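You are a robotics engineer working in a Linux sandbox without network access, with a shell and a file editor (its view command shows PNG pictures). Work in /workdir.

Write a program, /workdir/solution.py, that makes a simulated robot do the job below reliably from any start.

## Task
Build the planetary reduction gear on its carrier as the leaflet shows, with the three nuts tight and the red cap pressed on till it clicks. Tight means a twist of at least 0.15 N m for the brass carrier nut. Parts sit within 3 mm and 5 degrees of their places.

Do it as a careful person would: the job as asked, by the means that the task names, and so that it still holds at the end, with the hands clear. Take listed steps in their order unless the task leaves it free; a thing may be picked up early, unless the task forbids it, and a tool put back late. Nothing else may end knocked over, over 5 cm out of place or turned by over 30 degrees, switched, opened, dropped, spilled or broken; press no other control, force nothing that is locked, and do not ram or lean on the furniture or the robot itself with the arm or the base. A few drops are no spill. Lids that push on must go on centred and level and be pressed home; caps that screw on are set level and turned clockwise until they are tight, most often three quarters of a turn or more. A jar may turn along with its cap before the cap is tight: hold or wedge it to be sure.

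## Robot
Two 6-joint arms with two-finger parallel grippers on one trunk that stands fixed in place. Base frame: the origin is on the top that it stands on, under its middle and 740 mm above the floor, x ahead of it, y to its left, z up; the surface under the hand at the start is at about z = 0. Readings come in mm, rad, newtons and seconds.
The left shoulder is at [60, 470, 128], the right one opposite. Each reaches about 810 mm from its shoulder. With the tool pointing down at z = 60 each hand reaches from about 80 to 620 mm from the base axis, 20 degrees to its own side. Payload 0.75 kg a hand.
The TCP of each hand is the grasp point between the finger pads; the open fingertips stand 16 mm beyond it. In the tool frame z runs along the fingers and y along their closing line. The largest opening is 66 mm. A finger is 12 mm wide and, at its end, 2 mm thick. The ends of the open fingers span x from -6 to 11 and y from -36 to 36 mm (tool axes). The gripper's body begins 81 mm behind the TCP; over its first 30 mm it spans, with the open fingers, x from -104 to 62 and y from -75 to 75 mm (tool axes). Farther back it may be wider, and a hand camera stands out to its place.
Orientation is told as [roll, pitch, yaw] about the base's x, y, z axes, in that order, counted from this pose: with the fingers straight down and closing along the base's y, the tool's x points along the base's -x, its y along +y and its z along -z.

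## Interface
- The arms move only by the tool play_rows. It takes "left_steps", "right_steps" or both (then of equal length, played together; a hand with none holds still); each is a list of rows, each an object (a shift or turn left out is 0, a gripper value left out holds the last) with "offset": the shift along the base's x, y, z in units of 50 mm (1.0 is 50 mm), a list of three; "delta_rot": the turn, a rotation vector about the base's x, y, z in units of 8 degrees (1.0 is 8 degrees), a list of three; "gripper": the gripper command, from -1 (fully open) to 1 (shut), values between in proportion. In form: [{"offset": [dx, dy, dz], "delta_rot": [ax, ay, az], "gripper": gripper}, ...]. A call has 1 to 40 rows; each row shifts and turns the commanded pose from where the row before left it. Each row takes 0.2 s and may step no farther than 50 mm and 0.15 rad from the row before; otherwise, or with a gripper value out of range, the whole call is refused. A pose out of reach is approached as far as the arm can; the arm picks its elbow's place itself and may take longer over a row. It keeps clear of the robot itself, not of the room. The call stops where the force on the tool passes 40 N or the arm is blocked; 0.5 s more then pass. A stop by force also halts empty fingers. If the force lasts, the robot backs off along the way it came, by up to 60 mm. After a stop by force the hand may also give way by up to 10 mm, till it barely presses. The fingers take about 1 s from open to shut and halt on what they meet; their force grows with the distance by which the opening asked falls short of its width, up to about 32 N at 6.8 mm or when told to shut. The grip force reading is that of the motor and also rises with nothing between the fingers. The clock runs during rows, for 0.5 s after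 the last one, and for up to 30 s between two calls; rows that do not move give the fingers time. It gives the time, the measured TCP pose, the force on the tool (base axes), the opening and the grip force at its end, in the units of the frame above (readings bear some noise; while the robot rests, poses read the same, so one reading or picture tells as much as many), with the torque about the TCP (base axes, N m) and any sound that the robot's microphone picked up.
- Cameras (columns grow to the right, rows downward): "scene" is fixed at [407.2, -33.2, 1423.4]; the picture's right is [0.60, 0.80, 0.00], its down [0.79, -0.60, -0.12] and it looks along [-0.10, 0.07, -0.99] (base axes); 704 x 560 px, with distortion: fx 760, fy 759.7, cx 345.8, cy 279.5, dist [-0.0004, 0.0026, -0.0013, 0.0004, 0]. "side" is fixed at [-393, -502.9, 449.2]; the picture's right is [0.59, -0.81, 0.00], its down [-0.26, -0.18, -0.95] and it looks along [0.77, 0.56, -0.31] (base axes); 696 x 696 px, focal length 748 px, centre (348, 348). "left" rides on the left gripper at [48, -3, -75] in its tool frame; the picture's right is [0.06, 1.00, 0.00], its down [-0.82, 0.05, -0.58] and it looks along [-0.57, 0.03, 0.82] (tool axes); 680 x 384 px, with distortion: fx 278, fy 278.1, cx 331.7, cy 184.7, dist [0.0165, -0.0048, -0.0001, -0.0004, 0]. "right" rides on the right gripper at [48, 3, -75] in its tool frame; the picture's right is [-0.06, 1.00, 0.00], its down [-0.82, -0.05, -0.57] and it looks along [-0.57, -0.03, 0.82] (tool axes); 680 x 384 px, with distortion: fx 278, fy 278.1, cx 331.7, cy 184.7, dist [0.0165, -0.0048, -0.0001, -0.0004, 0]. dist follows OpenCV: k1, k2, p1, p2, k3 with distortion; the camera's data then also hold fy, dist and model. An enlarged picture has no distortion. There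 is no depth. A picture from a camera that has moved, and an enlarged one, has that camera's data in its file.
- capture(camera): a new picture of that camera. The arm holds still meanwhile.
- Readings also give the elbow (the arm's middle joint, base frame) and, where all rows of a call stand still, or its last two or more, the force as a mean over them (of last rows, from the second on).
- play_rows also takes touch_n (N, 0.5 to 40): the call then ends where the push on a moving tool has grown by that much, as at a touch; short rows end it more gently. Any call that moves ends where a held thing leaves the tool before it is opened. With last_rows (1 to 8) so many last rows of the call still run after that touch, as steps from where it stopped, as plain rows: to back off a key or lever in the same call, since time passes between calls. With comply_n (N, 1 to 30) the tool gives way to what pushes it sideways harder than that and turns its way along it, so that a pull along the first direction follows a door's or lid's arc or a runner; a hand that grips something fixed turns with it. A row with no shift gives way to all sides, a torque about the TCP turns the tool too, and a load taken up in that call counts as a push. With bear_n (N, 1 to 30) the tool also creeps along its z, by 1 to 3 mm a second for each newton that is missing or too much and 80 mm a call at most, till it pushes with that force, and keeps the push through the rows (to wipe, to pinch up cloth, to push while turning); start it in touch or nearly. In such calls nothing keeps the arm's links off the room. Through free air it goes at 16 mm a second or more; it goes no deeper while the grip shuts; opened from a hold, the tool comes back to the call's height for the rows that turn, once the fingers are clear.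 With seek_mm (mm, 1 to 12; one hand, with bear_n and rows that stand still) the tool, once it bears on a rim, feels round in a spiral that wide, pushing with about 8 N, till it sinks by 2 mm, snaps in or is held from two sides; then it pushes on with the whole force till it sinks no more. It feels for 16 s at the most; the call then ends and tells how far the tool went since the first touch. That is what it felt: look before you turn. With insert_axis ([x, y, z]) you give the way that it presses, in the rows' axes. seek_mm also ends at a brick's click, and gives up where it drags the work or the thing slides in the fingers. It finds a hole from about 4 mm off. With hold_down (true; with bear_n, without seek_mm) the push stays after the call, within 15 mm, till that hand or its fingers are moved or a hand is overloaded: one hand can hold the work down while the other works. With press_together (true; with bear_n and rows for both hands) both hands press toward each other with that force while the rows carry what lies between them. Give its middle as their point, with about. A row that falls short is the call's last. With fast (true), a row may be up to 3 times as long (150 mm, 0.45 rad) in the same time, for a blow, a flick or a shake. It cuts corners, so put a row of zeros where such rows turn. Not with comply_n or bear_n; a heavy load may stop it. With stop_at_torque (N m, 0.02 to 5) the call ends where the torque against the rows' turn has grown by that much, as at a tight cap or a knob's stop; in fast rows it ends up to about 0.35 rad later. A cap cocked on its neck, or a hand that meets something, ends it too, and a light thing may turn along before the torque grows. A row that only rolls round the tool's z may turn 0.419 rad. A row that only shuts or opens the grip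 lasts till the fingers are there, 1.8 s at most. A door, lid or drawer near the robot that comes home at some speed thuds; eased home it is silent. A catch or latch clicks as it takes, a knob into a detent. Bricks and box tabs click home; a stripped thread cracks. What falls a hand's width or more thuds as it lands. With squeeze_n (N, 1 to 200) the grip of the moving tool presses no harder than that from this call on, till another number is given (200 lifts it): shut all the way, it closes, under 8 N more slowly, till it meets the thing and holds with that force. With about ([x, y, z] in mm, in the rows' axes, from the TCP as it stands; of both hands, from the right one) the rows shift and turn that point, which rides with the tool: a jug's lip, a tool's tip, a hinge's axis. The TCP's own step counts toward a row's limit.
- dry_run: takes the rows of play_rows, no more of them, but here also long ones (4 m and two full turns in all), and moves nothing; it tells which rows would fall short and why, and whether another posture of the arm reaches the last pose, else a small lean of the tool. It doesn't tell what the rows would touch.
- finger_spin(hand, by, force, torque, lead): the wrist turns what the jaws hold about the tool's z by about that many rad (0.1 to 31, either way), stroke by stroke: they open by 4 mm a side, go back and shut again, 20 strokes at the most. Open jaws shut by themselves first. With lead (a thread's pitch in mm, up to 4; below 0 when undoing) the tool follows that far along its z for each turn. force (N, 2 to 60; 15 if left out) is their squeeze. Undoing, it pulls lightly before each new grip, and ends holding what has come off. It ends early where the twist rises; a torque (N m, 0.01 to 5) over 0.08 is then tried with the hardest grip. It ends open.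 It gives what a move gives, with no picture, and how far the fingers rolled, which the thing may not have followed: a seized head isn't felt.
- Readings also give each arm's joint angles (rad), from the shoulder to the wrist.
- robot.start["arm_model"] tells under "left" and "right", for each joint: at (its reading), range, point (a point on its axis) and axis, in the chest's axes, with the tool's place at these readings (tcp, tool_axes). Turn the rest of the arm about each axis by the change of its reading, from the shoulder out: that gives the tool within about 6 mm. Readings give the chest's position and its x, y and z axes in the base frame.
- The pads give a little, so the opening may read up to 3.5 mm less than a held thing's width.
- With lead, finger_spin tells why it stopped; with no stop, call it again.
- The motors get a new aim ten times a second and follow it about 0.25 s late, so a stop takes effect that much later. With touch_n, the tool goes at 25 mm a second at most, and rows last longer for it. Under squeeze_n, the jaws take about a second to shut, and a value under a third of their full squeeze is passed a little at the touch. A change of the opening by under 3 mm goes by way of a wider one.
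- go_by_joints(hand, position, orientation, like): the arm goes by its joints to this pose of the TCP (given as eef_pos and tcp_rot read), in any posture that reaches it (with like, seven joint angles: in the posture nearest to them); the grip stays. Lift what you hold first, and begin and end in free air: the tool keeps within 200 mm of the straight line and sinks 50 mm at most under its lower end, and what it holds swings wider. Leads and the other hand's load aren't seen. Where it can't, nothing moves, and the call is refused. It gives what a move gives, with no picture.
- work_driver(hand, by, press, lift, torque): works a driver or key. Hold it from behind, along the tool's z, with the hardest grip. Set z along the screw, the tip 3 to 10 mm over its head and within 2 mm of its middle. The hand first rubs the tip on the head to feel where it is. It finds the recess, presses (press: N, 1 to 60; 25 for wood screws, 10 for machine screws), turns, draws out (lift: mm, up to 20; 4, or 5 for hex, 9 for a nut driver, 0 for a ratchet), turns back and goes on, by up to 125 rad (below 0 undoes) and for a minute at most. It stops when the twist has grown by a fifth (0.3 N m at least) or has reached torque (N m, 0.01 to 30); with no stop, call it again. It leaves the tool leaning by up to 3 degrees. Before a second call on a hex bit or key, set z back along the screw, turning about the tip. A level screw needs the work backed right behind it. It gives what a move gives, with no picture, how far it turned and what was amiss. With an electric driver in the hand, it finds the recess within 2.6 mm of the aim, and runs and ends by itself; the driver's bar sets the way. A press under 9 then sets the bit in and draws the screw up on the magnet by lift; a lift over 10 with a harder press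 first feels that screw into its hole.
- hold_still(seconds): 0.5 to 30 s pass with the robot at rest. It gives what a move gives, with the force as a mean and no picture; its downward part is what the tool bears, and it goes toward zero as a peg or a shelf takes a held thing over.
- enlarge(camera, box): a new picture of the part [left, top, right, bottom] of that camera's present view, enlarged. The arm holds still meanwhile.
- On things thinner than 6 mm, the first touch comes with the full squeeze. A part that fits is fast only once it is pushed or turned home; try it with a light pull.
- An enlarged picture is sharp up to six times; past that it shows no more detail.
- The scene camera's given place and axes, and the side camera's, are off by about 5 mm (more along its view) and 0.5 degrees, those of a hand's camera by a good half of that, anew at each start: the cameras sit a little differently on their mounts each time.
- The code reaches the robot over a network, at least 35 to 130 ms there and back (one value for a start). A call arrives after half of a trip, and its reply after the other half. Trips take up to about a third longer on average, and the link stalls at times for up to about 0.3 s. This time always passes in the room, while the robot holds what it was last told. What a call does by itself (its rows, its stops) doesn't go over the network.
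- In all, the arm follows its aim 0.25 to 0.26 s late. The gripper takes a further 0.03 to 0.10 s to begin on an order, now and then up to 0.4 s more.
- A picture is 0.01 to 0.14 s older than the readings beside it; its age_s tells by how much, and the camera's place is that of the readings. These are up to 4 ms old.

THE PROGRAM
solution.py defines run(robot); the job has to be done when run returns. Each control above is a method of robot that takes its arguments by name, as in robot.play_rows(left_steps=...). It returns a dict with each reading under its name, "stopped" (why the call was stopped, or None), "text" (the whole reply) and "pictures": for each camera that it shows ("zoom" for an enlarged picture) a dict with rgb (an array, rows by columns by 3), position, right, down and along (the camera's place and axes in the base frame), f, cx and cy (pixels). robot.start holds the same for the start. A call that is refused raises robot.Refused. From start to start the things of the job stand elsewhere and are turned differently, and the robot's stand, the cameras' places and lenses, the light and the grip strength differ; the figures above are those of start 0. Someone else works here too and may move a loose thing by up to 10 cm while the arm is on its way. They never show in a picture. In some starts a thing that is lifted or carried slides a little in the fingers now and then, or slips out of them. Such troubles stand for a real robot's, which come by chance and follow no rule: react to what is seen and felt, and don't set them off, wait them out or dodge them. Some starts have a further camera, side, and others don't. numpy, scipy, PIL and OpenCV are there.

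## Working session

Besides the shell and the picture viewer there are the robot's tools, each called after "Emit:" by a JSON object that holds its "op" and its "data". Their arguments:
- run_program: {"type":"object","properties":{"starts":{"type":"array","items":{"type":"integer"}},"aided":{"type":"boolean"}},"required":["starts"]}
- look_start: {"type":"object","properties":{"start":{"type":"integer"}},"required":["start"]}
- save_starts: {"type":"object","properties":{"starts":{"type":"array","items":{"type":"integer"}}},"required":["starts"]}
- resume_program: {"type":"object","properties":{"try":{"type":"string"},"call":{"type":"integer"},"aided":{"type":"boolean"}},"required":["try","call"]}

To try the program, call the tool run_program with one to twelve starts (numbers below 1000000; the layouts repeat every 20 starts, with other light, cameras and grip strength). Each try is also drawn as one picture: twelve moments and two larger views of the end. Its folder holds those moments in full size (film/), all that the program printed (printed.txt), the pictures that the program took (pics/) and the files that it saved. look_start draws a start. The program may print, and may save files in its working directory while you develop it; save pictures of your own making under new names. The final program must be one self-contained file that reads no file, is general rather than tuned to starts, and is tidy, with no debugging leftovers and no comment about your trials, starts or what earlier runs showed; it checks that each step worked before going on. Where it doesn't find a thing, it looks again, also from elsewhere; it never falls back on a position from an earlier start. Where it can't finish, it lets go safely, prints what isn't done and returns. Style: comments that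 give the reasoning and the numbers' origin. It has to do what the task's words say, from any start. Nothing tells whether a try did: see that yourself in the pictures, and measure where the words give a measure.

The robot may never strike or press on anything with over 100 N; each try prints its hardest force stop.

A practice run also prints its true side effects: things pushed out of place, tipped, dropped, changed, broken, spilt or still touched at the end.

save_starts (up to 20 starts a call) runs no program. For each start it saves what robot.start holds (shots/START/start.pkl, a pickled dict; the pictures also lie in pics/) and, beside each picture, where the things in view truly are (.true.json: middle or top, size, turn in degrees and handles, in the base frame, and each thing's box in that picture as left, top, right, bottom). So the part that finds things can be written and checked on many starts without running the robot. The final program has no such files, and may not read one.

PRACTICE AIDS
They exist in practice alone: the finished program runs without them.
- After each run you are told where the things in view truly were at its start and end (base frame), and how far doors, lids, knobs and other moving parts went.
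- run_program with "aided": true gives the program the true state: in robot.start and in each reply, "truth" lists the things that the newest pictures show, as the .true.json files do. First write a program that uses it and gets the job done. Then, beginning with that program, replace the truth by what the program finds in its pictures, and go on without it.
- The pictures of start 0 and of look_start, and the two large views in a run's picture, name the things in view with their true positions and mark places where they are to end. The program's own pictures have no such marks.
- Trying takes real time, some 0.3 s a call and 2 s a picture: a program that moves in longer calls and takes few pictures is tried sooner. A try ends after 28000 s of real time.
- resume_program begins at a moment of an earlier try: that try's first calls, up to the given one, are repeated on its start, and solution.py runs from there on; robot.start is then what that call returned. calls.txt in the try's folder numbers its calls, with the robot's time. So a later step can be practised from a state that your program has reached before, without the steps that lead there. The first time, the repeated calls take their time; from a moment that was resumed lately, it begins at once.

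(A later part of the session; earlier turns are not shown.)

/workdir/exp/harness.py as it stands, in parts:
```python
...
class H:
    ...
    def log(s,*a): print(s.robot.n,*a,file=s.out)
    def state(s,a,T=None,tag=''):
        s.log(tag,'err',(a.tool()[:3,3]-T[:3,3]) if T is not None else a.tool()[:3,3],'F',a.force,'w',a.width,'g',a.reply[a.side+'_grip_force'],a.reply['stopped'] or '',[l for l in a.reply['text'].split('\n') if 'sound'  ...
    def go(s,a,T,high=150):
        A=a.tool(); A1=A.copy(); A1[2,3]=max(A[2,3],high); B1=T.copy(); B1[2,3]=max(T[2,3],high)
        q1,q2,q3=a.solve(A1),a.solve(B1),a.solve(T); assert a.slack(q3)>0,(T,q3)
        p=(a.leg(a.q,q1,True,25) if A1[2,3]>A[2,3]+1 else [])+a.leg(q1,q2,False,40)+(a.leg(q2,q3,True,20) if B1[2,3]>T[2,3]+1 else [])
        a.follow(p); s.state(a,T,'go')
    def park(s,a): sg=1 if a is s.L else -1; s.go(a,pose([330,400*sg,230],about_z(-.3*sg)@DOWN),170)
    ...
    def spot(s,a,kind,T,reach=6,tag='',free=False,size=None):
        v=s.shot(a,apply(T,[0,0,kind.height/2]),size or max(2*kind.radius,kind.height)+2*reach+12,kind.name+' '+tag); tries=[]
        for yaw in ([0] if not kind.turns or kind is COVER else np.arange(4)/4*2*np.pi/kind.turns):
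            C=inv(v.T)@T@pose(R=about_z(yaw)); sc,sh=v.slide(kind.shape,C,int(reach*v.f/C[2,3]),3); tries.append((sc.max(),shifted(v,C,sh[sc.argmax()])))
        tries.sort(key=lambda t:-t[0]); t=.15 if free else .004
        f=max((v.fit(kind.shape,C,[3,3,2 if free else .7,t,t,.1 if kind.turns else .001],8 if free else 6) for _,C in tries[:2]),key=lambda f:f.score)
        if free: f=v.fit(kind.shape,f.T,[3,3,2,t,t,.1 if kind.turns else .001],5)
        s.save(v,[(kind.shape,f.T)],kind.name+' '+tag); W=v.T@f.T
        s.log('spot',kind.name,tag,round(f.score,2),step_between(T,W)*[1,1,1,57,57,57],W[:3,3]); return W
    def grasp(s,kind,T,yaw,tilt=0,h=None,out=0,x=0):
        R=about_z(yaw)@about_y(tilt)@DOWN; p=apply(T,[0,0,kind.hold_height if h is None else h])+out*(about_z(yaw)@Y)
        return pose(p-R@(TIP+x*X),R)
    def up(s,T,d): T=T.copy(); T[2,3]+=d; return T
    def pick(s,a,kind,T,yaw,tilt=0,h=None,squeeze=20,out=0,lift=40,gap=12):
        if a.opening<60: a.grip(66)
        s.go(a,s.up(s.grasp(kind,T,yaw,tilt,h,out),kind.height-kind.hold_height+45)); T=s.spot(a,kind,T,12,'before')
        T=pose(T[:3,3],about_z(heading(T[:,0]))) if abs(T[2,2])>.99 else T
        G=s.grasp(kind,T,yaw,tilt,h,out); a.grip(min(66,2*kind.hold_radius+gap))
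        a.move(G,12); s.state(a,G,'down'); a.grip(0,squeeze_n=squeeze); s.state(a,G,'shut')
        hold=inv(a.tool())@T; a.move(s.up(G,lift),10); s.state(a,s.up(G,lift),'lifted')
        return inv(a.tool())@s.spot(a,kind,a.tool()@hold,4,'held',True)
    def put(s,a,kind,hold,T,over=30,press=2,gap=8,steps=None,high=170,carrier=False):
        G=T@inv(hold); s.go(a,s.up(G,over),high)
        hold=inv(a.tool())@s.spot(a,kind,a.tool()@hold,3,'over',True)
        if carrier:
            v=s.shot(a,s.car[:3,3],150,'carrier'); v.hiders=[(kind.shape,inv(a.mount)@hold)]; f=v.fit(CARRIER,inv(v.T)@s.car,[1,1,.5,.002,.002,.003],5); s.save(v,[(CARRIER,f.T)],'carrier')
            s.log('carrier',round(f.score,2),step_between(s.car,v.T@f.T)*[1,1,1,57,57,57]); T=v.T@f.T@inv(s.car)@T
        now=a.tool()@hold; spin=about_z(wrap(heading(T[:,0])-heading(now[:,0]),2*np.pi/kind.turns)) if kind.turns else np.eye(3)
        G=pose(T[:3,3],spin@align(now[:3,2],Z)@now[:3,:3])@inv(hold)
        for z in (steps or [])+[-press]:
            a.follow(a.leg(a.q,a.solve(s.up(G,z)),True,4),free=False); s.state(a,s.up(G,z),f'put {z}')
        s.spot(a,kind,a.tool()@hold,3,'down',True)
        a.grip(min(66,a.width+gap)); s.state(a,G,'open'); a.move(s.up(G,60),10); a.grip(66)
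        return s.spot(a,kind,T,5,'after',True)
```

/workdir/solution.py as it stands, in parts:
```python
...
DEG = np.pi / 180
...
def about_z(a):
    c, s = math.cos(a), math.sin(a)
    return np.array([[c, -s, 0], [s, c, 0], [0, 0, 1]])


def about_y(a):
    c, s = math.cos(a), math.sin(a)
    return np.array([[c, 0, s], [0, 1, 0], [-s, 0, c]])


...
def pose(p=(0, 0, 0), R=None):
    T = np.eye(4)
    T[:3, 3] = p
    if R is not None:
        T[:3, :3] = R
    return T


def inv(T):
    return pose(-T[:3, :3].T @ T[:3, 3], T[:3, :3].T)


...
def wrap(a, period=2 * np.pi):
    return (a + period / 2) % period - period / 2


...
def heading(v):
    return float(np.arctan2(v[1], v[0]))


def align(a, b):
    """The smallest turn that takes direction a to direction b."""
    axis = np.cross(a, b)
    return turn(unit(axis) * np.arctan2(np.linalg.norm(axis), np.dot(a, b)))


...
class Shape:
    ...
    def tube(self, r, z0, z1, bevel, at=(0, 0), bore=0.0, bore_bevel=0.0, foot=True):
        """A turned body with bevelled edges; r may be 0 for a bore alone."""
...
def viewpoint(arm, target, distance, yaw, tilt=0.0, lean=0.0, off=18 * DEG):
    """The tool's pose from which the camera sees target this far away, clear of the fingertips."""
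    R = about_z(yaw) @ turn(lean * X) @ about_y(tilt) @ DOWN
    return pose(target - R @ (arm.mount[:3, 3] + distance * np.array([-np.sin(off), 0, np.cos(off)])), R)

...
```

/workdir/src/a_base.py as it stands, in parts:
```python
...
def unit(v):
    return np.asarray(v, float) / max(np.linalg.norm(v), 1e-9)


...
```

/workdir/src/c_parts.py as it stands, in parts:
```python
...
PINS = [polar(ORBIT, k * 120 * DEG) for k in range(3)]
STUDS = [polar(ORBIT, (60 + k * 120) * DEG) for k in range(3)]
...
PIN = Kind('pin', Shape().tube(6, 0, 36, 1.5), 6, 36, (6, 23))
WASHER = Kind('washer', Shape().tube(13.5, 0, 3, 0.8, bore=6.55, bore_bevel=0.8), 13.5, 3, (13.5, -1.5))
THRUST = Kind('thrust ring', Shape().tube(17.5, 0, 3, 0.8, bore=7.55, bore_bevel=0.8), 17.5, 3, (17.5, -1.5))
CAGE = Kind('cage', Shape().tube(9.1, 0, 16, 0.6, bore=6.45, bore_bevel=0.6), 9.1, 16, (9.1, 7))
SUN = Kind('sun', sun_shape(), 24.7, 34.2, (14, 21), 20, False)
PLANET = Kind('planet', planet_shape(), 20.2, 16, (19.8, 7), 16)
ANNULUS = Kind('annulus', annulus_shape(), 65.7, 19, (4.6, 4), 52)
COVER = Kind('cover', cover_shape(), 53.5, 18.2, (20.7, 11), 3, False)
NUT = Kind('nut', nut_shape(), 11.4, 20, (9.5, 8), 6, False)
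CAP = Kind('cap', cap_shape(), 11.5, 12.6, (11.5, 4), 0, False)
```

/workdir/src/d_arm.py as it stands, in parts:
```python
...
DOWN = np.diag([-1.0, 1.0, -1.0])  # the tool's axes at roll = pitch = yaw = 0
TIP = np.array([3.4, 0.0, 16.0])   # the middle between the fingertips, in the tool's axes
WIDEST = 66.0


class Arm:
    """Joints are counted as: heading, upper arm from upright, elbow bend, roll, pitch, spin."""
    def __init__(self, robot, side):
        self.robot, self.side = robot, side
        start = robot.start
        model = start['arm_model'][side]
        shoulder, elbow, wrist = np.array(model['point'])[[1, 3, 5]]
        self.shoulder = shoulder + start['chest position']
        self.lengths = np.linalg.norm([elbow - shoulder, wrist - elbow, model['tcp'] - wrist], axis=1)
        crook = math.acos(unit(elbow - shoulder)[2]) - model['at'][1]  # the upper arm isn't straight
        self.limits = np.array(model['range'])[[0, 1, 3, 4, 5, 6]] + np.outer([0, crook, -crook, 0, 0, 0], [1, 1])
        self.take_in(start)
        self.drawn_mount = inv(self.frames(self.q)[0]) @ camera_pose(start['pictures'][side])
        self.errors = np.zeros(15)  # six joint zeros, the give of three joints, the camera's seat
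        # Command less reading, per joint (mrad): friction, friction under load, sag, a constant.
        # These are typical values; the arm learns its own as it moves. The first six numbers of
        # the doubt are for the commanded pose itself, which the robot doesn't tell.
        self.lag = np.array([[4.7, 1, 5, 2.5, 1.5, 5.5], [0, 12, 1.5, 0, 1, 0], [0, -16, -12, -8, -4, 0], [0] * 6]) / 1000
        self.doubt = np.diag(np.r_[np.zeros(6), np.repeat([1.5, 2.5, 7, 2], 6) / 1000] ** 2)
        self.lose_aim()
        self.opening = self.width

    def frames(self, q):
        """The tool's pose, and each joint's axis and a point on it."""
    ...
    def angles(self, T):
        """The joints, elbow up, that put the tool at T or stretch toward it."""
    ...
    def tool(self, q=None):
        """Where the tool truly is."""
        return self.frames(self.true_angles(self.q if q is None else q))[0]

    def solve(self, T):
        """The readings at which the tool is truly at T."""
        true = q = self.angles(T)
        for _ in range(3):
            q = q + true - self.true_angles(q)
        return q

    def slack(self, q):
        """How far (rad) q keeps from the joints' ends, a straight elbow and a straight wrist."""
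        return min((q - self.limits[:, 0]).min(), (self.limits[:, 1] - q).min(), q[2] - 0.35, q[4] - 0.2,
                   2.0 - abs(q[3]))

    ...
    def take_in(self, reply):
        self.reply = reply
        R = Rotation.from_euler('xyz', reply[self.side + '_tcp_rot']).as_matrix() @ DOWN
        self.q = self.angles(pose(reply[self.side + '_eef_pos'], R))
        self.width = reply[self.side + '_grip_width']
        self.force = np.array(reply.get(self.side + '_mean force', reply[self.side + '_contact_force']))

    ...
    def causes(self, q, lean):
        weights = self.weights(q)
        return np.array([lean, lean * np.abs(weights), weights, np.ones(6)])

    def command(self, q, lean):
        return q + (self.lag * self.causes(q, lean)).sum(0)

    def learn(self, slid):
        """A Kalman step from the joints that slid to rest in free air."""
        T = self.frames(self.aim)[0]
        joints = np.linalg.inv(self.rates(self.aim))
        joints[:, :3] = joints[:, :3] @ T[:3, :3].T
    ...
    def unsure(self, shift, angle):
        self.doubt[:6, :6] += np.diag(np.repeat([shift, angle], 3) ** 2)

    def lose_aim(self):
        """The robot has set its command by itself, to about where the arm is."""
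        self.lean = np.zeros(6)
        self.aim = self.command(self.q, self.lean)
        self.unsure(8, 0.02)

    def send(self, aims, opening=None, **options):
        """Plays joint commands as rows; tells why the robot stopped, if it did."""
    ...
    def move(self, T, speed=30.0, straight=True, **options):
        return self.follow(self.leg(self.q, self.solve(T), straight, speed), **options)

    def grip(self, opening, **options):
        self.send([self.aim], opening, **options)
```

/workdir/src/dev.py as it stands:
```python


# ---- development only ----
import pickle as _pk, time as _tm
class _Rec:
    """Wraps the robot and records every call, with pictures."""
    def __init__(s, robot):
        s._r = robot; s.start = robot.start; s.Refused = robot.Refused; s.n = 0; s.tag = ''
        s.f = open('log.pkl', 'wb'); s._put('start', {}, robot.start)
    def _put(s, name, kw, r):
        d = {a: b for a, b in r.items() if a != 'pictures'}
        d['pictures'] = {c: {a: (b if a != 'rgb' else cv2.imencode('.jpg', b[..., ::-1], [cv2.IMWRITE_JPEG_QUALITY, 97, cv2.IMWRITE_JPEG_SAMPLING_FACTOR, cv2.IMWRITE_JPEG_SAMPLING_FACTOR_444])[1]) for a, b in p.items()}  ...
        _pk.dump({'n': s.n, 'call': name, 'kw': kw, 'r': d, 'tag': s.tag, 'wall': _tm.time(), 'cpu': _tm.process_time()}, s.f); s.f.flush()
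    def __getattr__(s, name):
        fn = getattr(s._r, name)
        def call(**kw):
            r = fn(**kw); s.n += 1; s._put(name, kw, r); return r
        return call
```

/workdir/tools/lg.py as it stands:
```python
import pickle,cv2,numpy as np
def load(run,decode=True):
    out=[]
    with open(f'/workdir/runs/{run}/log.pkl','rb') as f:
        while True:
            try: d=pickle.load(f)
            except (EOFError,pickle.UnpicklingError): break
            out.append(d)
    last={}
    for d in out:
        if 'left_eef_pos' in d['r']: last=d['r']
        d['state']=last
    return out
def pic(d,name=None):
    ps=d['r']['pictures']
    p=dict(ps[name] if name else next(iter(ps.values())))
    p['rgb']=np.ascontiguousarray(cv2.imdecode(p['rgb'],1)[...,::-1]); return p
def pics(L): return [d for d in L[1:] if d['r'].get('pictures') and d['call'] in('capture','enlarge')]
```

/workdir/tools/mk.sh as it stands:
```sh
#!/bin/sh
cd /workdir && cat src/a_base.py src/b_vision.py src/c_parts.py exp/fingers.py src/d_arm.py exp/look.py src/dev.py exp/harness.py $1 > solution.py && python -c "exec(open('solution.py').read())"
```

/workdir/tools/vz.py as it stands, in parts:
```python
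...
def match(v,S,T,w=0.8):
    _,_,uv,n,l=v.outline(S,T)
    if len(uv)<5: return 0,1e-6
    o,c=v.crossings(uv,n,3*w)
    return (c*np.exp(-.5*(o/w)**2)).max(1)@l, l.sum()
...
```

```bash
cd /workdir && python - <<'E'
import re
s=open('src/d_arm.py').read()
s=s.replace("""        self.lose_aim()
        self.opening = self.width
""","""        self.load = 0.0  # the weight in the hand (N)
        self.lose_aim()
        self.opening = self.width
""")
s=s.replace("""    def command(self, q, lean):
        return q + (self.lag * self.causes(q, lean)).sum(0)
""","""    def command(self, q, lean):
        aim = q + (self.lag * self.causes(q, lean)).sum(0)
        if self.load:
            T, axes, points = self.frames(q)
            aim += self.load * np.cross(axes, T[:3, 3] - points)[:, 2] / 1000 / STIFFNESS
        return aim
""")
s=s.replace("WIDEST = 66.0\n","WIDEST = 66.0\nSTIFFNESS = np.array([60, 200, 170, 20, 35, 10])  # N m per rad, from the joints' give under load\n")
open('src/d_arm.py','w').write(s)
s=open('src/c_parts.py').read()
s=s.replace("tube(9.1, 0, 16, 0.6, bore=6.45, bore_bevel=0.6), 9.1, 16, (9.1, 7)","tube(9.17, 0, 16.1, 0.6, bore=6.5, bore_bevel=0.6), 9.2, 16, (9.2, 7)")
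open('src/c_parts.py','w').write(s)
s=open('exp/harness.py').read()
s=s.replace("([0] if not kind.turns or kind is COVER else np.arange(4)/4*2*np.pi/kind.turns)","([0] if not kind.turns else np.arange(-5,6)*.06 if kind is COVER else np.arange(-2,2)/4*2*np.pi/kind.turns)")
s=s.replace("hold=inv(a.tool())@T; a.move(","hold=inv(a.tool())@T; a.load={COVER:5.5,ANNULUS:4.3,SUN:1.7,PLANET:.9}.get(kind,0); a.unsure(a.load*.5,0); a.move(")
s=s.replace("def put(s,a,kind,hold,T,over=30,press=2,gap=8,steps=None,high=170,carrier=False):","def put(s,a,kind,hold,T,over=30,press=2,gap=8,steps=None,high=170,carrier=False,keep=False,exact=False):")
s=s.replace("        s.spot(a,kind,a.tool()@hold,3,'down',True)\n","        s.spot(a,kind,a.tool()@hold,3,'down',True)\n        if keep: return\n        a.load=0; a.lean=a.lean*0; a.send([a.command(a.q,a.lean)]*2); s.state(a,G,'relax')\n")
s=s.replace("2*np.pi/kind.turns)) if kind.turns else np.eye(3)","2*np.pi/kind.turns)) if exact else np.eye(3)")
s=s.replace("        G=T@inv(hold); s.go(a,s.up(G,over),high)\n","""        now=a.tool()@hold; turnby=heading(T[:3,3]-a.shoulder)-heading(now[:3,3]-a.shoulder)+extra
        if exact: turnby+=wrap(heading(T[:,0])-heading(now[:,0])-turnby,2*np.pi/kind.turns)
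        G=pose(T[:3,3],about_z(turnby)@align(now[:3,2],Z)@now[:3,:3])@inv(hold); s.go(a,s.up(G,over),high)
""").replace("exact=False):","exact=False,extra=0):")
s=s.replace("def pick(s,a,kind,T,yaw,tilt=0,h=None,squeeze=20,out=0,lift=40,gap=12):","def pick(s,a,kind,T,yaw,tilt=0,h=None,squeeze=20,out=0,lift=40,gap=12,x=0,phase=None):")
s=s.replace("        G=s.grasp(kind,T,yaw,tilt,h,out); a.grip(","        if phase is not None: yaw+=wrap(heading(T[:,0])+phase-np.pi/2-yaw,2*np.pi/kind.turns)\n        G=s.grasp(kind,T,yaw,tilt,h,out,x); a.grip(")
open('exp/harness.py','w').write(s)
E
cat > exp/e2.py <<'E'
def run(robot):
    h=H(robot); L,R=h.L,h.R; robot=h.robot; h.park(R); h.park(L)
    P=lambda x,y,z,a=0: pose([x,y,z],about_z(a*DEG))
    seat=lambda p,z,a=0: h.car@pose(p+z*Z,about_z(a))
    def ferry(kind,T,yaw,to=P(345,-5,12),**k):
        hold=h.pick(R,kind,T,yaw,**k); T=h.put(R,kind,hold,to,high=130); h.park(R); return pose([T[0,3],T[1,3],to[2,3]],about_z(heading(T[:,0])))
    def spin(**k):
        r=robot.finger_spin(hand='left',**k); h.log(k,r['text'][:900].replace('\n',' | ')); L.take_in(r); L.lose_aim(); L.opening=L.width; h.state(L)
    def nut(T,k,release):
        hold=h.pick(L,NUT,T,-.9,x=-3.4,phase=30*DEG,h=10)
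        h.put(L,NUT,hold,seat(STUDS[k],29),over=24,steps=[16,12,9,6,3,0],press=3,carrier=True,keep=True)
        L.lean=L.lean*0; L.send([L.command(L.q,L.lean)]*2); h.state(L,None,'relax')
        if release: L.grip(27); h.spot(L,NUT,L.tool()@hold,4,'released',True)
        for by,tq in ((3,.2),(6,.2),(12,.2),(12,.25),(3,.3)):
            spin(by=by,force=15,torque=tq,lead=1.25); h.spot(L,NUT,L.tool()@hold,4,'spun',True)
        L.move(h.up(L.tool(),50),10); L.grip(66); h.spot(L,NUT,seat(STUDS[k],29),6,'end',True)
    if h.k==4:
        hold=h.pick(R,COVER,P(398.7,-88.8,21,-.6),.85,tilt=-.2,h=12,squeeze=200,lift=25)
        h.put(R,COVER,hold,seat(np.zeros(3),19.6),over=36,steps=[26,20,14,8],press=3,carrier=True,high=190,exact=True)
        T=ferry(NUT,P(132.6,-217.4,0,22),.6,phase=30*DEG); nut(T,0,False)
    if h.k==24:
        hold=h.pick(L,COVER,P(398.7,-88.8,21,-.6),-1.0+np.pi-.25,tilt=.42,h=13,squeeze=200,lift=25)
        h.put(L,COVER,hold,seat(np.zeros(3),19.6),over=36,steps=[26,20,14,8],press=3,carrier=True,high=190,exact=True); h.park(L)
        T=ferry(NUT,P(132.6,-217.4,0,22),.6,phase=30*DEG); nut(T,0,True)
    if h.k==44:
        T=ferry(CAP,P(418.4,-269.1,12),.6)
        hold=h.pick(L,CAP,T,-.9); h.put(L,CAP,hold,seat(np.zeros(3),39),over=20,steps=[11,7,4,1,-2,-6,-10,-15,-20],press=25,carrier=True)
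        for l in robot_texts(h): h.log(l)
    if h.k==64:
        T=ferry(PIN,P(355.7,-238.5,12),.7); hold=h.pick(L,PIN,T,-.9); h.put(L,PIN,hold,seat(PINS[0],-10),over=25,press=2,carrier=True)
        hold=h.pick(L,THRUST,P(417.7,31.2,21),-.9,tilt=-.1); h.put(L,THRUST,hold,seat(np.zeros(3),.5),over=60,press=-5,carrier=True,extra=-.6)
        hold=h.pick(L,WASHER,P(290.4,-57.9,21),-1.1,tilt=-.1); h.put(L,WASHER,hold,seat(PINS[0],.5),over=38,press=-5,carrier=True,extra=1)
        hold=h.pick(L,CAGE,P(289.4,307.7,12),-.6); h.put(L,CAGE,hold,seat(PINS[0],3.5),over=36,press=1,carrier=True,extra=1)
        T=P(419.1,121.4,12,-.5); h.go(L,viewpoint(L,T[:3,3],260,-.8)); T=h.spot(L,SUN,T,70,'find')
        hold=h.pick(L,SUN,pose([T[0,3],T[1,3],12],about_z(heading(T[:,0]))),-.8); S=h.put(L,SUN,hold,seat(np.zeros(3),3.5),over=56,steps=[40,20],press=1,carrier=True)
        a=heading(h.car[:,0]); fs=heading(S[:,0]); u=(fs-a)*20/2/np.pi; fp=a+np.pi+(.5-u)*2*np.pi/16
        hold=h.pick(L,PLANET,P(239,196.5,12,1.9),-.3,phase=11.25*DEG); S=h.put(L,PLANET,hold,seat(PINS[0],3.5,fp-a),over=34,steps=[22,17,13,9,5],press=1,carrier=True,exact=True,extra=.6,gap=6)
        v=(heading(S[:,0])-a-np.pi)*16/2/np.pi; fa=a+(v+.5)*2*np.pi/52
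        hold=h.pick(L,ANNULUS,P(401.4,232.3,12,5.2),0,out=61,squeeze=200,lift=25); h.put(L,ANNULUS,hold,seat(np.zeros(3),.5,fa-a),over=60,steps=[30,22,18,14,10,5],press=1,carrier=True,exact=True,extra=.5,gap=5)
def robot_texts(h):
    h.robot.f.flush(); f=open('log.pkl','rb'); out=[]
    while True:
        try: d=pickle.load(f)
        except EOFError: return out
        for l in d['r'].get('text','').split('\n'):
            if not any(l.startswith(x) for x in('left','right','clock','chest')) and d['call']=='play_rows': out.append(f"{d['n']} {l}")
E
tools/mk.sh exp/e2.py && cat > /tmp/chk.py <<'E'
import pickle
exec(open('/workdir/solution.py').read())
class Rb: pass
r=Rb(); r.start=pickle.load(open('/workdir/shots/4/start.pkl','rb'))
L,R=Arm(r,'left'),Arm(r,'right'); print(L.limits)
for a,yaw,tilt,p in((L,-1+np.pi-.25,.42,[398,-88,34]),(L,-1+np.pi-.25,.42,[398,-88,150]),(L,-1+np.pi+.25,.42,[398,-88,34]),(R,1.2,-.2,[258,78,75]),(R,1.2,-.2,[258,78,175])):
    Rm=about_z(yaw)@about_y(tilt)@DOWN; q=a.angles(pose(p-Rm@TIP,Rm)); print(q,a.slack(q))
E
python /tmp/chk.py
```

```text
[[-3.05  3.05]
 [-1.62  1.42]
 [-0.16  2.91]
 [-3.05  3.05]
 [-1.83  2.2 ]
 [-3.05  3.05]]
[-0.99  1.07  0.66 -0.12  1.01 -2.84] 0.21639177497761342
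[-0.99  1.14  0.13 -0.11  1.47 -2.89] -0.22420171681495904
[-1.07  1.07  0.65  0.15  1.03  2.77] 0.2852319600500217
[ 1.23  0.92  0.73 -0.01  1.29  0.03] 0.3826000153141592
[ 1.23  1.01  0.24 -0.01  1.69  0.02] -0.10953790477490863
```

```bash
cd /workdir && python - <<'E'
s=open('exp/harness.py').read()
s=s.replace("        q1,q2,q3=a.solve(A1)","""        for M in (A1,B1):
            while a.solve(M)[2]<.45: M[:2,3]-=3*unit((M[:3,3]-a.shoulder)[:2])
        q1,q2,q3=a.solve(A1)""")
open('exp/harness.py','w').write(s)
s=open('exp/e2.py').read()
s=s.replace("tilt=-.2,h=12","tilt=-.25,h=12").replace("high=190,exact=True","high=140,exact=True")
open('exp/e2.py','w').write(s)
E
tools/mk.sh exp/e2.py
```

```text
(no output)
```

Emit:
{"op": "run_program", "data": {"starts": [4,24,44,64]}}

```text
start 4: the program ran to its end; ended at 127 s after 72 calls; force stops 0; side effects: none; picture: runs/010_start4/film.png
truly, at the start (base frame, mm): planet pin middle [362.0, -235.0, 30.0], turned -45.0 degrees; brass planet washer middle [295.0, -55.0, 23.0], turned -90.0 degrees; needle roller cage middle [288.0, 310.0, 20.0], turned 88.0 degrees; planet gear middle [158.0, 215.0, 14.0], turned -123.0 degrees; planet pin middle [355.0, -270.0, 30.0], turned 84.0 degrees; brass planet washer middle [295.0, -113.0, 23.0], turned -90.0 degrees; needle roller cage middle [328.0, 388.0, 20.0], turned 63.0 degrees; planet gear middle [163.0, 310.0, 15.0], turned 110.0 degrees; planet pin middle [512.0, -171.0, 18.0], turned 167.0 degrees; brass planet washer middle [295.0, -171.0, 23.0], turned -90.0 degrees; needle roller cage middle [403.0, 345.0, 20.0], turned 33.0 degrees; planet gear middle [239.0, 198.0, 20.0], turned -20.0 degrees; copper thrust ring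 middle [420.0, 35.0, 23.0], turned -90.0 degrees; sun gear middle [420.0, 125.0, 29.0], turned -90.0 degrees; annulus gear middle [401.0, 236.0, 22.0], turned 96.0 degrees; carrier cover middle [403.0, -85.0, 30.0], turned -90.0 degrees
truly, at the end (base frame, mm): planet pin middle [362.0, -235.0, 30.0], turned -45.0 degrees; brass planet washer middle [295.0, -55.0, 23.0], turned -90.0 degrees; needle roller cage middle [288.0, 310.0, 20.0], turned 89.0 degrees; planet gear middle [158.0, 215.0, 14.0], turned -123.0 degrees; planet pin middle [355.0, -270.0, 30.0], turned 84.0 degrees; brass planet washer middle [295.0, -113.0, 23.0], turned -90.0 degrees; needle roller cage middle [328.0, 388.0, 20.0], turned 63.0 degrees; planet gear middle [163.0, 310.0, 15.0], turned 110.0 degrees; planet pin middle [512.0, -171.0, 18.0], turned 167.0 degrees; brass planet washer middle [295.0, -171.0, 23.0], turned -90.0 degrees; needle roller cage middle [403.0, 345.0, 20.0], turned 33.0 degrees; planet gear middle [239.0, 198.0, 20.0], turned -20.0 degrees; copper thrust ring middle [420.0, 35.0, 23.0], turned -90.0 degrees; sun gear middle [420.0, 125.0, 29.0], turned -90.0 degrees; annulus gear middle [401.0, 236.0, 22.0], turned 96.0 degrees; carrier cover middle [260.0, 79.0, 71.0], turned -90.0 degrees

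start 24: the program ran to its end; ended at 446 s after 75 calls; force stops 0; side effects: none; picture: runs/010_start24/film.png
truly, at the start (base frame, mm): planet pin middle [362.0, -235.0, 30.0], turned -45.0 degrees; brass planet washer middle [295.0, -55.0, 23.0], turned -90.0 degrees; needle roller cage middle [288.0, 310.0, 20.0], turned 89.0 degrees; planet gear middle [157.0, 215.0, 14.0], turned -123.0 degrees; planet pin middle [355.0, -270.0, 30.0], turned 84.0 degrees; brass planet washer middle [295.0, -113.0, 23.0], turned -90.0 degrees; needle roller cage middle [328.0, 388.0, 20.0], turned 63.0 degrees; planet gear middle [163.0, 310.0, 15.0], turned 110.0 degrees; planet pin middle [512.0, -171.0, 18.0], turned 167.0 degrees; brass planet washer middle [295.0, -171.0, 23.0], turned -90.0 degrees; needle roller cage middle [403.0, 345.0, 20.0], turned 33.0 degrees; planet gear middle [239.0, 198.0, 20.0], turned -20.0 degrees; copper thrust ring middle [420.0, 35.0, 23.0], turned -90.0 degrees; sun gear middle [420.0, 125.0, 29.0], turned -90.0 degrees; annulus gear middle [401.0, 236.0, 22.0], turned 96.0 degrees; carrier cover middle [403.0, -85.0, 30.0], turned -90.0 degrees
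truly, at the end (base frame, mm): planet pin middle [362.0, -235.0, 30.0], turned -45.0 degrees; brass planet washer middle [295.0, -55.0, 23.0], turned -90.0 degrees; needle roller cage middle [288.0, 310.0, 20.0], turned 89.0 degrees; planet gear middle [157.0, 215.0, 14.0], turned -123.0 degrees; planet pin middle [355.0, -270.0, 30.0], turned 84.0 degrees; brass planet washer middle [295.0, -113.0, 23.0], turned -90.0 degrees; needle roller cage middle [328.0, 388.0, 20.0], turned 63.0 degrees; planet gear middle [163.0, 310.0, 15.0], turned 110.0 degrees; planet pin middle [512.0, -171.0, 18.0], turned 167.0 degrees; brass planet washer middle [295.0, -171.0, 23.0], turned -90.0 degrees; needle roller cage middle [403.0, 345.0, 20.0], turned 33.0 degrees; planet gear middle [239.0, 198.0, 20.0], turned -20.0 degrees; copper thrust ring middle [420.0, 35.0, 23.0], turned -90.0 degrees; sun gear middle [420.0, 125.0, 29.0], turned -90.0 degrees; annulus gear middle [401.0, 236.0, 22.0], turned 96.0 degrees; carrier cover middle [260.0, 81.0, 71.0], turned -90.0 degrees

start 44: the program ran to its end; ended at 74 s after 45 calls; force stops 0; side effects: none; picture: runs/010_start44/film.png
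truly, at the start (base frame, mm): planet pin middle [362.0, -235.0, 30.0], turned -45.0 degrees; brass planet washer middle [295.0, -55.0, 23.0], turned -90.0 degrees; needle roller cage middle [288.0, 310.0, 20.0], turned 89.0 degrees; planet gear middle [157.0, 215.0, 14.0], turned -123.0 degrees; planet pin middle [355.0, -270.0, 30.0], turned 84.0 degrees; brass planet washer middle [295.0, -113.0, 23.0], turned -90.0 degrees; needle roller cage middle [328.0, 388.0, 20.0], turned 63.0 degrees; planet gear middle [163.0, 310.0, 15.0], turned 110.0 degrees; planet pin middle [512.0, -171.0, 18.0], turned 167.0 degrees; brass planet washer middle [295.0, -171.0, 23.0], turned -90.0 degrees; needle roller cage middle [403.0, 345.0, 20.0], turned 33.0 degrees; planet gear middle [239.0, 198.0, 20.0], turned -20.0 degrees; copper thrust ring middle [420.0, 35.0, 23.0], turned -90.0 degrees; sun gear middle [420.0, 125.0, 29.0], turned -90.0 degrees; annulus gear middle [401.0, 236.0, 22.0], turned 96.0 degrees; carrier cover middle [403.0, -85.0, 30.0], turned -90.0 degrees
truly, at the end (base frame, mm): planet pin middle [362.0, -235.0, 30.0], turned -45.0 degrees; brass planet washer middle [295.0, -55.0, 23.0], turned -90.0 degrees; needle roller cage middle [288.0, 310.0, 20.0], turned 89.0 degrees; planet gear middle [157.0, 215.0, 14.0], turned -123.0 degrees; planet pin middle [355.0, -270.0, 30.0], turned 84.0 degrees; brass planet washer middle [295.0, -113.0, 23.0], turned -90.0 degrees; needle roller cage middle [328.0, 388.0, 20.0], turned 63.0 degrees; planet gear middle [163.0, 310.0, 15.0], turned 110.0 degrees; planet pin middle [512.0, -171.0, 18.0], turned 167.0 degrees; brass planet washer middle [295.0, -171.0, 23.0], turned -90.0 degrees; needle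 roller cage middle [403.0, 345.0, 20.0], turned 33.0 degrees; planet gear middle [239.0, 198.0, 20.0], turned -20.0 degrees; copper thrust ring middle [420.0, 35.0, 23.0], turned -90.0 degrees; sun gear middle [420.0, 125.0, 29.0], turned -90.0 degrees; annulus gear middle [401.0, 236.0, 22.0], turned 96.0 degrees; carrier cover middle [403.0, -85.0, 30.0], turned -90.0 degrees

start 64: the program ran to its end; ended at 234 s after 153 calls; force stops 0; side effects: none; picture: runs/010_start64/film.png
truly, at the start (base frame, mm): planet pin middle [362.0, -235.0, 30.0], turned -45.0 degrees; brass planet washer middle [295.0, -55.0, 23.0], turned -90.0 degrees; needle roller cage middle [288.0, 310.0, 20.0], turned 89.0 degrees; planet gear middle [157.0, 215.0, 14.0], turned -123.0 degrees; planet pin middle [355.0, -270.0, 30.0], turned 84.0 degrees; brass planet washer middle [295.0, -113.0, 23.0], turned -90.0 degrees; needle roller cage middle [328.0, 388.0, 20.0], turned 63.0 degrees; planet gear middle [163.0, 310.0, 15.0], turned 110.0 degrees; planet pin middle [512.0, -171.0, 18.0], turned 167.0 degrees; brass planet washer middle [295.0, -171.0, 23.0], turned -90.0 degrees; needle roller cage middle [403.0, 345.0, 20.0], turned 33.0 degrees; planet gear middle [239.0, 198.0, 20.0], turned -20.0 degrees; copper thrust ring middle [420.0, 35.0, 23.0], turned -90.0 degrees; sun gear middle [420.0, 125.0, 29.0], turned -90.0 degrees; annulus gear middle [401.0, 236.0, 22.0], turned 96.0 degrees; carrier cover middle [403.0, -85.0, 30.0], turned -90.0 degrees
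truly, at the end (base frame, mm): planet pin middle [301.0, 80.0, 50.0], turned -26.0 degrees; brass planet washer middle [301.0, 79.0, 44.0], turned -23.0 degrees; needle roller cage middle [301.0, 80.0, 53.0], turned 101.0 degrees; planet gear middle [157.0, 215.0, 14.0], turned -123.0 degrees; planet pin middle [355.0, -270.0, 30.0], turned 84.0 degrees; brass planet washer middle [295.0, -113.0, 23.0], turned -90.0 degrees; needle roller cage middle [328.0, 388.0, 20.0], turned 63.0 degrees; planet gear middle [163.0, 310.0, 15.0], turned 110.0 degrees; planet pin middle [512.0, -171.0, 18.0], turned 167.0 degrees; brass planet washer middle [295.0, -171.0, 23.0], turned -90.0 degrees; needle roller cage middle [403.0, 345.0, 20.0], turned 33.0 degrees; planet gear middle [302.0, 79.0, 53.0], turned 14.0 degrees; copper thrust ring middle [260.0, 80.0, 44.0], turned -137.0 degrees; sun gear middle [259.0, 80.0, 62.0], turned -110.0 degrees; annulus gear middle [261.0, 79.0, 52.0], turned 98.0 degrees; carrier cover middle [403.0, -85.0, 30.0], turned -90.0 degrees
```

```bash
cd /workdir && cat > /tmp/f.py <<'E'
import sys,re
for l in open(sys.argv[1]):
    if 'clock:' in l:
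        parts=l.split(' | '); l=parts[0].split('clock')[0]+' '.join(p for p in parts if not re.match(r'(right|chest|left_(eef|tcp|joint|elbow|contact))',p) and 'clock' not in p or p.startswith('clock'))+'\n'
    print(l[:330],end='')
E
for k in 4 24; do echo == $k; python /tmp/f.py runs/010_start$k/out.txt | grep -v -e 'go err' -e ' down err' -e 'shut err' -e ' over ' ; done; echo == 44; tail -24 runs/010_start44/out.txt | cut -c1-200; python - <<'E'
import sys; sys.path.insert(0,'/workdir/tools')
from lg import *
for d in load('010_start24'):
    if d['call']=='finger_spin': print({k:v for k,v in d['r'].items() if not k.startswith(('right','chest','text'))}); print(d['r']['text'][-600:]); break
E
```

```text
== 4
4 spot cover before 0.71 [-0.26 -0.77 -0.73 -0.33  0.21  0.12] [398.43 -89.56  20.27]
8 lifted err [ 0.52  0.39 -3.29] F [ 0.6  1.8 -9.2] w 41.8 g 23.1  
9 spot cover held 0.6 [-0.03 -0.43 -0.2  -0.3   0.25 -0.08] [399.2  -89.26  41.99]
12 carrier 0.56 [-0.07 -0.67  0.11 -0.02 -0.07  0.05]
13 put 26 err [-0.01  1.97  4.59] F [ 0.3  2.8 -2.3] w 41.8 g 22.7  
14 put 20 err [-0.09  1.76  2.69] F [ 0.9  3.1 -1.9] w 41.8 g 23.1  
15 put 14 err [1.07 3.36 8.28] F [1.6 6.9 4.9] w 41.4 g 22.4  
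16 put 8 err [ 1.5   3.98 14.19] F [-2.2 -6.2 -0.8] w 41.4 g 22.5  
17 put -3 err [ 2.03  5.71 24.69] F [-0.2  0.   8.6] w 41.4 g 23.0  
18 spot cover down 0.68 [-0.59 -1.17  0.56 -3.13  1.27 -1.47] [259.94  83.06  83.01]
19 relax err [ 1.6   5.11 21.93] F [-0.1  1.  -1.3] w 41.4 g 22.6  
20 open err [ 1.61  5.62 22.11] F [ 1.3   4.78 -0.11] w 49.8 g 0.1  
23 spot cover after 0.19 [ -0.85   1.87   6.95 -10.46   7.03  -9.64] [257.07  78.99  67.7 ]
25 spot nut before 0.81 [-0.38 -0.31 -0.23  0.06 -0.03 -2.23] [ 132.36 -217.83   -0.23]
29 lifted err [ 0.95 -1.36 -0.49] F [ 0.8  0.5 -4.3] w 21.3 g 17.5  
30 spot nut held 0.68 [-0.53 -1.18  0.52  0.22  0.78  0.08] [ 131.98 -219.72   39.25]
33 put -2 err [ 0.88 -0.15  2.54] F [-1.3 -2.3  4.6] w 21.3 g 18.1  
34 spot nut down 0.54 [ 0.6  -0.07 -0.35 -0.22 -1.17 -0.59] [346.4  -5.1  12.2]
35 relax err [ 0.27 -0.95  0.59] F [-2.5 -5.8 -2.4] w 21.3 g 17.7  
36 open err [ 0.78 -1.06  0.77] F [-2.52 -4.13 -1.4 ] w 29.3 g 0.1  
39 spot nut after 0.61 [ 1.89 -0.61 -1.35 -0.23 -2.58  3.21] [346.89  -5.61  10.65]
42 spot nut before 0.66 [-0.8   0.55 -0.71  0.12 -0.08  0.16] [346.06  -5.1   11.29]
46 lifted err [-0.12  0.9  -4.25] F [-0.1  1.4 -3.8] w 21.3 g 18.1  
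47 spot nut held 0.61 [0.35 0.92 1.33 0.37 0.76 0.04] [345.52  -3.61  52.77]
50 carrier 0.29 [ 0.12  0.08  0.08 -0.03  0.02 -0.24]
51 put 16 err [ 1.95 -0.41  5.92] F [-1.8  6.2  4.8] w 21.3 g 17.9  
52 put 12 err [ 2.32 -0.73  7.61] F [ 1.5 -1.2 11.4] w 21.3 g 18.1  
53 put 9 err [ 2.5  -0.84  9.01] F [ 1.   1.6 14.5] w 21.3 g 17.9  
54 put 6 err [ 2.49 -0.86 11.94] F [ 1.1  2.7 18.1] w 21.3 g 18.0  
55 put 3 err [ 2.49 -0.77 14.85] F [-0.8  5.  21.1] w 21.3 g 17.7  
56 put 0 err [ 2.58 -0.88 17.76] F [-0.7  6.3 25.5] w 20.9 g 18.1  
57 put -3 err [ 2.57 -1.   20.78] F [-4.3 10.5 26.5] w 20.9 g 17.7  
58 spot nut down 0.6 [-0.35  0.6   3.78  1.47  0.99 -0.59] [281.48 111.7   91.64]
59 relax err [281.71 111.36 108.89] F [ 0.9 -1.4  0.8] w 21.3 g 18.0  
60 {'by': 3, 'force': 15, 'torque': 0.2, 'lead': 1.25} left_mean force: [-0.15, 0.82, 0.66] left_wrist_torque: [-0.1, 0.01, -0.03] left_grip_width: 0.0 left_grip_force: 6.6 fingers rolled: 2.793 strokes: 2 stopped: the grip shut on nothing

60  err [281.67 109.84 109.71] F [-0.15  0.82  0.66] w 0.0 g 6.6 the grip shut on nothing 
61 spot nut spun 0.17 [ -4.09   3.85  -2.55  10.04  19.97 -20.2 ] [281.16 115.39  86.79]
62 {'by': 6, 'force': 15, 'torque': 0.2, 'lead': 1.25} left_mean force: [-0.28, 0.6, 0.53] left_wrist_torque: [-0.05, -0.02, -0.03] left_grip_width: 0.0 left_grip_force: 6.1 fingers rolled: 0.0 strokes: 0 stopped: the jaws are shut, and hold nothing

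62  err [281.57 109.94 109.61] F [-0.28  0.6   0.53] w 0.0 g 6.1 the jaws are shut, and hold nothing 
63 spot nut spun 0.23 [-2.75  2.77 -6.34 13.54 13.45  1.56] [281.59 113.78  82.93]
64 {'by': 12, 'force': 15, 'torque': 0.2, 'lead': 1.25} left_mean force: [-0.19, 0.55, 0.27] left_wrist_torque: [-0.05, -0.02, -0.03] left_grip_width: 0.0 left_grip_force: 6.6 fingers rolled: 0.0 strokes: 0 stopped: the jaws are shut, and hold nothing

64  err [281.47 109.94 109.41] F [-0.19  0.55  0.27] w 0.0 g 6.6 the jaws are shut, and hold nothing 
65 spot nut spun 0.2 [-0.98  1.5  -5.18 -2.73 -0.64 15.13] [282.15 111.72  83.93]
66 {'by': 12, 'force': 15, 'torque': 0.25, 'lead': 1.25} left_mean force: [-0.37, 0.74, 0.4] left_wrist_torque: [-0.03, -0.01, -0.05] left_grip_width: 0.0 left_grip_force: 6.5 fingers rolled: 0.0 strokes: 0 stopped: the jaws are shut, and hold nothing

66  err [281.47 110.04 109.31] F [-0.37  0.74  0.4 ] w 0.0 g 6.5 the jaws are shut, and hold nothing 
67 spot nut spun 0.21 [-0.52  1.2  -5.62 -3.4  -0.84 16.22] [282.37 111.33  83.41]
68 {'by': 3, 'force': 15, 'torque': 0.3, 'lead': 1.25} left_mean force: [-0.18, 0.63, 0.27] left_wrist_torque: [-0.08, -0.01, -0.01] left_grip_width: 0.0 left_grip_force: 6.9 fingers rolled: 0.0 strokes: 0 stopped: the jaws are shut, and hold nothing

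68  err [281.37 110.04 109.21] F [-0.18  0.63  0.27] w 0.0 g 6.9 the jaws are shut, and hold nothing 
69 spot nut spun 0.2 [  3.49   1.84  -0.41  -1.45  -3.2  -38.3 ] [285.78 109.57  88.62]
72 spot nut end 0.16 [ 2.2   1.32 -1.11  2.65  2.12 -5.87] [280.84 113.95  68.95]
== 24
4 spot cover before 0.87 [ 0.61  0.67 -0.65  0.07  0.22  0.08] [399.32 -88.14  20.35]
8 lifted err [ 0.46 -1.29 -4.  ] F [ 1.3 -0.9 -8.7] w 38.6 g 31.5  
9 spot cover held 0.84 [-0.1   0.02  0.06  0.   -0.27 -3.3 ] [399.88 -89.61  41.33]
12 carrier 0.68 [0.1  0.58 0.25 0.07 0.03 0.02]
13 put 26 err [ 0.39 -1.48  1.31] F [ 1.  -0.5 -2. ] w 38.4 g 31.2  
14 put 20 err [ 0.56 -1.45  1.8 ] F [-0.4  1.2  4.2] w 38.5 g 30.9  
15 put 14 err [ 0.62 -1.57  7.71] F [-3.4  6.  10.3] w 38.4 g 31.4  
16 put 8 err [ 0.99 -1.73 12.93] F [-5.7 10.9 15.2] w 38.5 g 31.0  
17 put -3 err [-0.18 -2.17  3.53] F [-0.3  1.6 -0.7] w 38.5 g 31.2  
18 spot cover down 0.79 [-1.33  2.88  2.02  3.3   1.48  0.03] [257.05  78.93  63.58]
19 relax err [-0.19 -2.08  0.14] F [ 2.5 -3.6 -0.4] w 38.5 g 31.2  
20 open err [-0.5  -2.07  0.03] F [ 1.12 -2.55 -0.05] w 46.5 g 0.0  
23 spot cover after 0.75 [-1.41  0.05  1.25 -0.08  0.32 -0.02] [256.91  78.73  62.14]
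26 spot nut before 0.82 [ 0.09 -0.01 -0.45 -0.08 -0.07 -2.21] [ 132.68 -217.38   -0.45]
30 lifted err [-0.22 -0.62 -0.92] F [ 0.4 -0.3 -3.7] w 21.1 g 17.1  
31 spot nut held 0.71 [-0.74 -0.89  0.54  0.05  0.76  0.4 ] [ 132.72 -218.03   41.58]
34 put -2 err [1.03 1.18 2.3 ] F [2.3 3.5 7.3] w 21.1 g 17.6  
35 spot nut down 0.62 [ 0.5  -0.1  -0.5  -0.1  -0.38  0.53] [346.48  -3.97  11.81]
36 relax err [0.73 1.59 4.51] F [-4.6 -6.7 -0.1] w 21.1 g 17.5  
37 open err [1.36 3.18 4.75] F [-1.71 -2.52 -0.14] w 29.1 g 0.0  
40 spot nut after 0.72 [ 0.92  2.22 -0.45 -0.11  0.35  4.4 ] [345.92  -2.78  11.55]
43 spot nut before 0.7 [ 0.9   0.22 -0.67  0.21 -0.01  0.25] [346.8   -2.49  11.33]
47 lifted err [-0.8  -0.19  0.72] F [ 0.9 -1.8 -1.5] w 21.1 g 17.1  
48 spot nut held 0.62 [ 0.12  1.22  1.03  0.57  0.43 -0.73] [345.09  -1.21  55.04]
51 carrier 0.37 [ 0.25 -0.13  0.15  0.03  0.01 -0.13]
52 put 16 err [-0.85  0.06 -0.01] F [-3.6  4.8  0. ] w 21.1 g 16.8  
53 put 12 err [-0.57  0.35 -0.64] F [ 0.4 -1.2  1.7] w 21.1 g 17.3  
54 put 9 err [ 0.11 -0.27  0.96] F [-2.4  6.  -0.8] w 21.1 g 17.6  
55 put 6 err [0.02 0.21 1.47] F [0.7 0.1 6.6] w 21.1 g 17.2  
56 put 3 err [ 0.2  -0.08  3.75] F [-0.2  0.1 10.7] w 21.1 g 17.6  
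57 put 0 err [ 0.57 -0.53  4.88] F [ 1.2 -0.3 11.6] w 21.1 g 17.5  
58 put -3 err [ 0.65 -0.74  6.07] F [-0.5  1.7 12. ] w 21.2 g 17.7  
59 spot nut down 0.64 [-0.66  1.24  4.12  0.98  0.24 -0.08] [279.24 112.94  77.36]
60 relax err [280.44 110.94  96.73] F [-0.4 -0.5  0.3] w 21.1 g 17.4  
62 spot nut released 0.62 [-0.4   0.88  3.49  0.11 -0.35 -0.86] [279.14 112.72  77.19]
63 {'by': 3, 'force': 15, 'torque': 0.2, 'lead': 1.25} left_mean force: [0.37, -0.97, 0.06] left_wrist_torque: [-0.02, -0.1, 0.04] left_grip_width: 65.8 left_grip_force: 0.1 fingers rolled: 3.002 strokes: 3

63  err [278.89 114.    95.91] F [ 0.37 -0.97  0.06] w 65.8 g 0.1  
64 spot nut spun 0.61 [ 1.83 -2.    3.76  0.14  0.28  1.57] [279.1  112.53  76.66]
65 {'by': 6, 'force': 15, 'torque': 0.2, 'lead': 1.25} left_mean force: [-1.11, 1.42, 0.18] left_wrist_torque: [0.09, 0.01, 0.25] left_grip_width: 66.0 left_grip_force: 0.1 fingers rolled: 1.972 strokes: 5

65  err [277.92 112.3  105.98] F [-1.11  1.42  0.18] w 66.0 g 0.1  
66 spot nut spun 0.75 [ -0.13  -2.36  -6.75  -1.14  -0.18 -30.4 ] [278.81 112.96  76.18]
67 {'by': 12, 'force': 15, 'torque': 0.2, 'lead': 1.25} left_mean force: [-0.98, 1.02, 0.2] left_wrist_torque: [0.01, -0.03, 0.0] left_grip_width: 65.7 left_grip_force: 0.0 fingers rolled: 0.593 strokes: 3

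67  err [276.75 112.5   96.61] F [-0.98  1.02  0.2 ] w 65.7 g 0.0  
68 spot nut spun 0.71 [-0.3   0.54  2.43  0.58 -0.5  -6.19] [278.78 112.74  76.  ]
69 {'by': 12, 'force': 15, 'torque': 0.25, 'lead': 1.25} left_mean force: [-1.05, 1.74, -0.56] left_wrist_torque: [-0.04, -0.05, 0.01] left_grip_width: 66.0 left_grip_force: 0.1 fingers rolled: 3.386 strokes: 5 stopped: it turns too hard, or the strokes slip, at about 0.19 N m

69  err [276.33 108.98  99.72] F [-1.05  1.74 -0.56] w 66.0 g 0.1 it turns too hard, or the strokes slip, at about 0.19 N m 
70 spot nut spun 0.54 [-0.18  2.15 -0.88 -0.96 -3.11  1.83] [279.05 112.32  75.94]
71 {'by': 3, 'force': 15, 'torque': 0.3, 'lead': 1.25} left_mean force: [1.55, -2.54, 1.38] left_wrist_torque: [0.1, 0.02, 0.01] left_grip_width: 0.0 left_grip_force: 25.7 fingers rolled: 2.234 strokes: 4 stopped: the grip shut on nothing

71  err [280.86 105.95 112.01] F [ 1.55 -2.54  1.38] w 0.0 g 25.7 the grip shut on nothing 
72 spot nut spun 0.27 [ -0.98  -0.65  -3.43   3.97  -8.97 -19.34] [280.2  108.41  85.61]
75 spot nut end 0.71 [ 0.52 -2.13  3.89 -2.62 -0.86 15.8 ] [279.32 110.83  73.94]
== 44
20 go err [-0.83 -0.12 -3.02] F [ 1.2 -1.9  1.3] w 66.0 g 0.0  
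21 spot cap before 0.85 [ 0.36  0.69 -0.78  0.03 -0.01  0.  ] [346.66  -5.51  11.22]
23 down err [ 0.64  0.8  -0.55] F [ 0.  -1.8  1.9] w 35.0 g 0.1  
24 shut err [ 0.27  2.   -3.47] F [-1.52  2.22  1.68] w 22.1 g 18.8  
25 lifted err [-0.23  1.02 -4.64] F [ 0.1  0.2 -3.2] w 21.8 g 18.8  
26 spot cap held 0.78 [ 1.15  1.15  0.46 -0.04 -0.22  0.  ] [347.28  -5.33  50.51]
27 go err [-0.02 -0.49 -0.44] F [ 0.3 -1.4  2.7] w 21.8 g 18.9  
28 spot cap over 0.66 [-0.07  0.08  0.15  0.04  0.13 -0.  ] [258.42  77.52  99.74]
29 carrier 0.75 [ 0.13  0.13  0.14  0.03 -0.03  0.04]
30 put 11 err [ 0.67  1.09 -0.5 ] F [ 0.6 -0.5  2. ] w 21.8 g 18.8  
31 put 7 err [ 0.13  0.27 -0.41] F [ 0.8 -0.5  2.2] w 21.8 g 18.9  
32 put 4 err [0.03 0.67 0.08] F [-0.4  0.2  1.7] w 21.8 g 18.8  
33 put 1 err [0.52 0.46 0.47] F [-0.2 -0.8  2.9] w 21.8 g 18.9  
34 put -2 err [0.5  0.15 2.97] F [ 1.2 -1.5  8.2] w 21.8 g 18.6  
35 put -6 err [0.09 0.15 5.57] F [-0.2  1.2 14.7] w 21.8 g 18.7  ['heard: snap']
36 put -10 err [0.08 0.24 9.58] F [-0.7  2.5 14.5] w 21.8 g 19.1  
37 put -15 err [ 0.93 -0.7  11.49] F [-1.8  2.1 15.8] w 21.8 g 18.6  
38 put -20 err [ 1.48 -1.46  6.57] F [ 2.3 -1.1 11.2] w 18.0 g 19.0  
39 put -25 err [ 1.47 -1.45 11.45] F [-2.7  4.4 17. ] w 18.0 g 18.8  
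40 spot cap down 0.23 [ 1.62 -1.77  0.56 -1.76  3.38  0.01] [261.71  74.46  67.19]
41 relax err [  1.27  -1.46 -13.53] F [ 0.1  0.3 -0.8] w 18.0 g 18.7  
42 open err [  1.88  -1.37 -13.32] F [-0.52  0.66 -0.51] w 26.2 g 0.0  
45 spot cap after 0.87 [-0.08 -0.12 -0.48  0.   -0.04 -0.03] [258.54  77.94  79.7 ]
45 35 heard: snap
{'stopped': None, 'clock': 142.2, 'left_eef_pos': [280.6, 119.1, 95.7], 'left_tcp_rot': [-0.03, -0.033, -1.744], 'left_contact_force': [0.9, -0.9, 0.4], 'left_mean force': [0.37, -0.97, 0.06], 'left_wrist_torque': [-0.02, -0.1, 0.04], 'left_grip_width': 65.8, 'left_grip_force': 0.1, 'left_joint angles': [0.988, 0.257, 0.0, 1.682, 0.047, 1.199, -0.773], 'left_elbow': [133.0, 358.1, 403.0], 'fingers rolled': 3.002, 'strokes': 3, 'pictures': {}}
.8
left_grip_force: 0.1
left_joint angles: [0.988, 0.257, 0.0, 1.682, 0.047, 1.199, -0.773]
left_elbow: [133.0, 358.1, 403.0]
right_eef_pos: [337.3, -394.7, 230.6]
right_tcp_rot: [-0.007, -0.051, 0.347]
right_contact_force: [-0.1, 0.7, 0.1]
right_mean force: [0.39, 0.19, -0.23]
right_wrist_torque: [0.0, 0.01, -0.03]
right_grip_width: 66.0
right_grip_force: 0.0
right_joint angles: [0.267, -0.271, 0.0, 1.852, -0.003, 1.511, -0.08]
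right_elbow: [38.1, -476.0, 432.9]
chest position: [-0.1, -0.0, 128.3]
chest axes: [[1.0, 0.0, 0.0], [0.0, 1.0, 0.0], [0.0, 0.0, 1.0]]
fingers rolled: 3.002
strokes: 3
```

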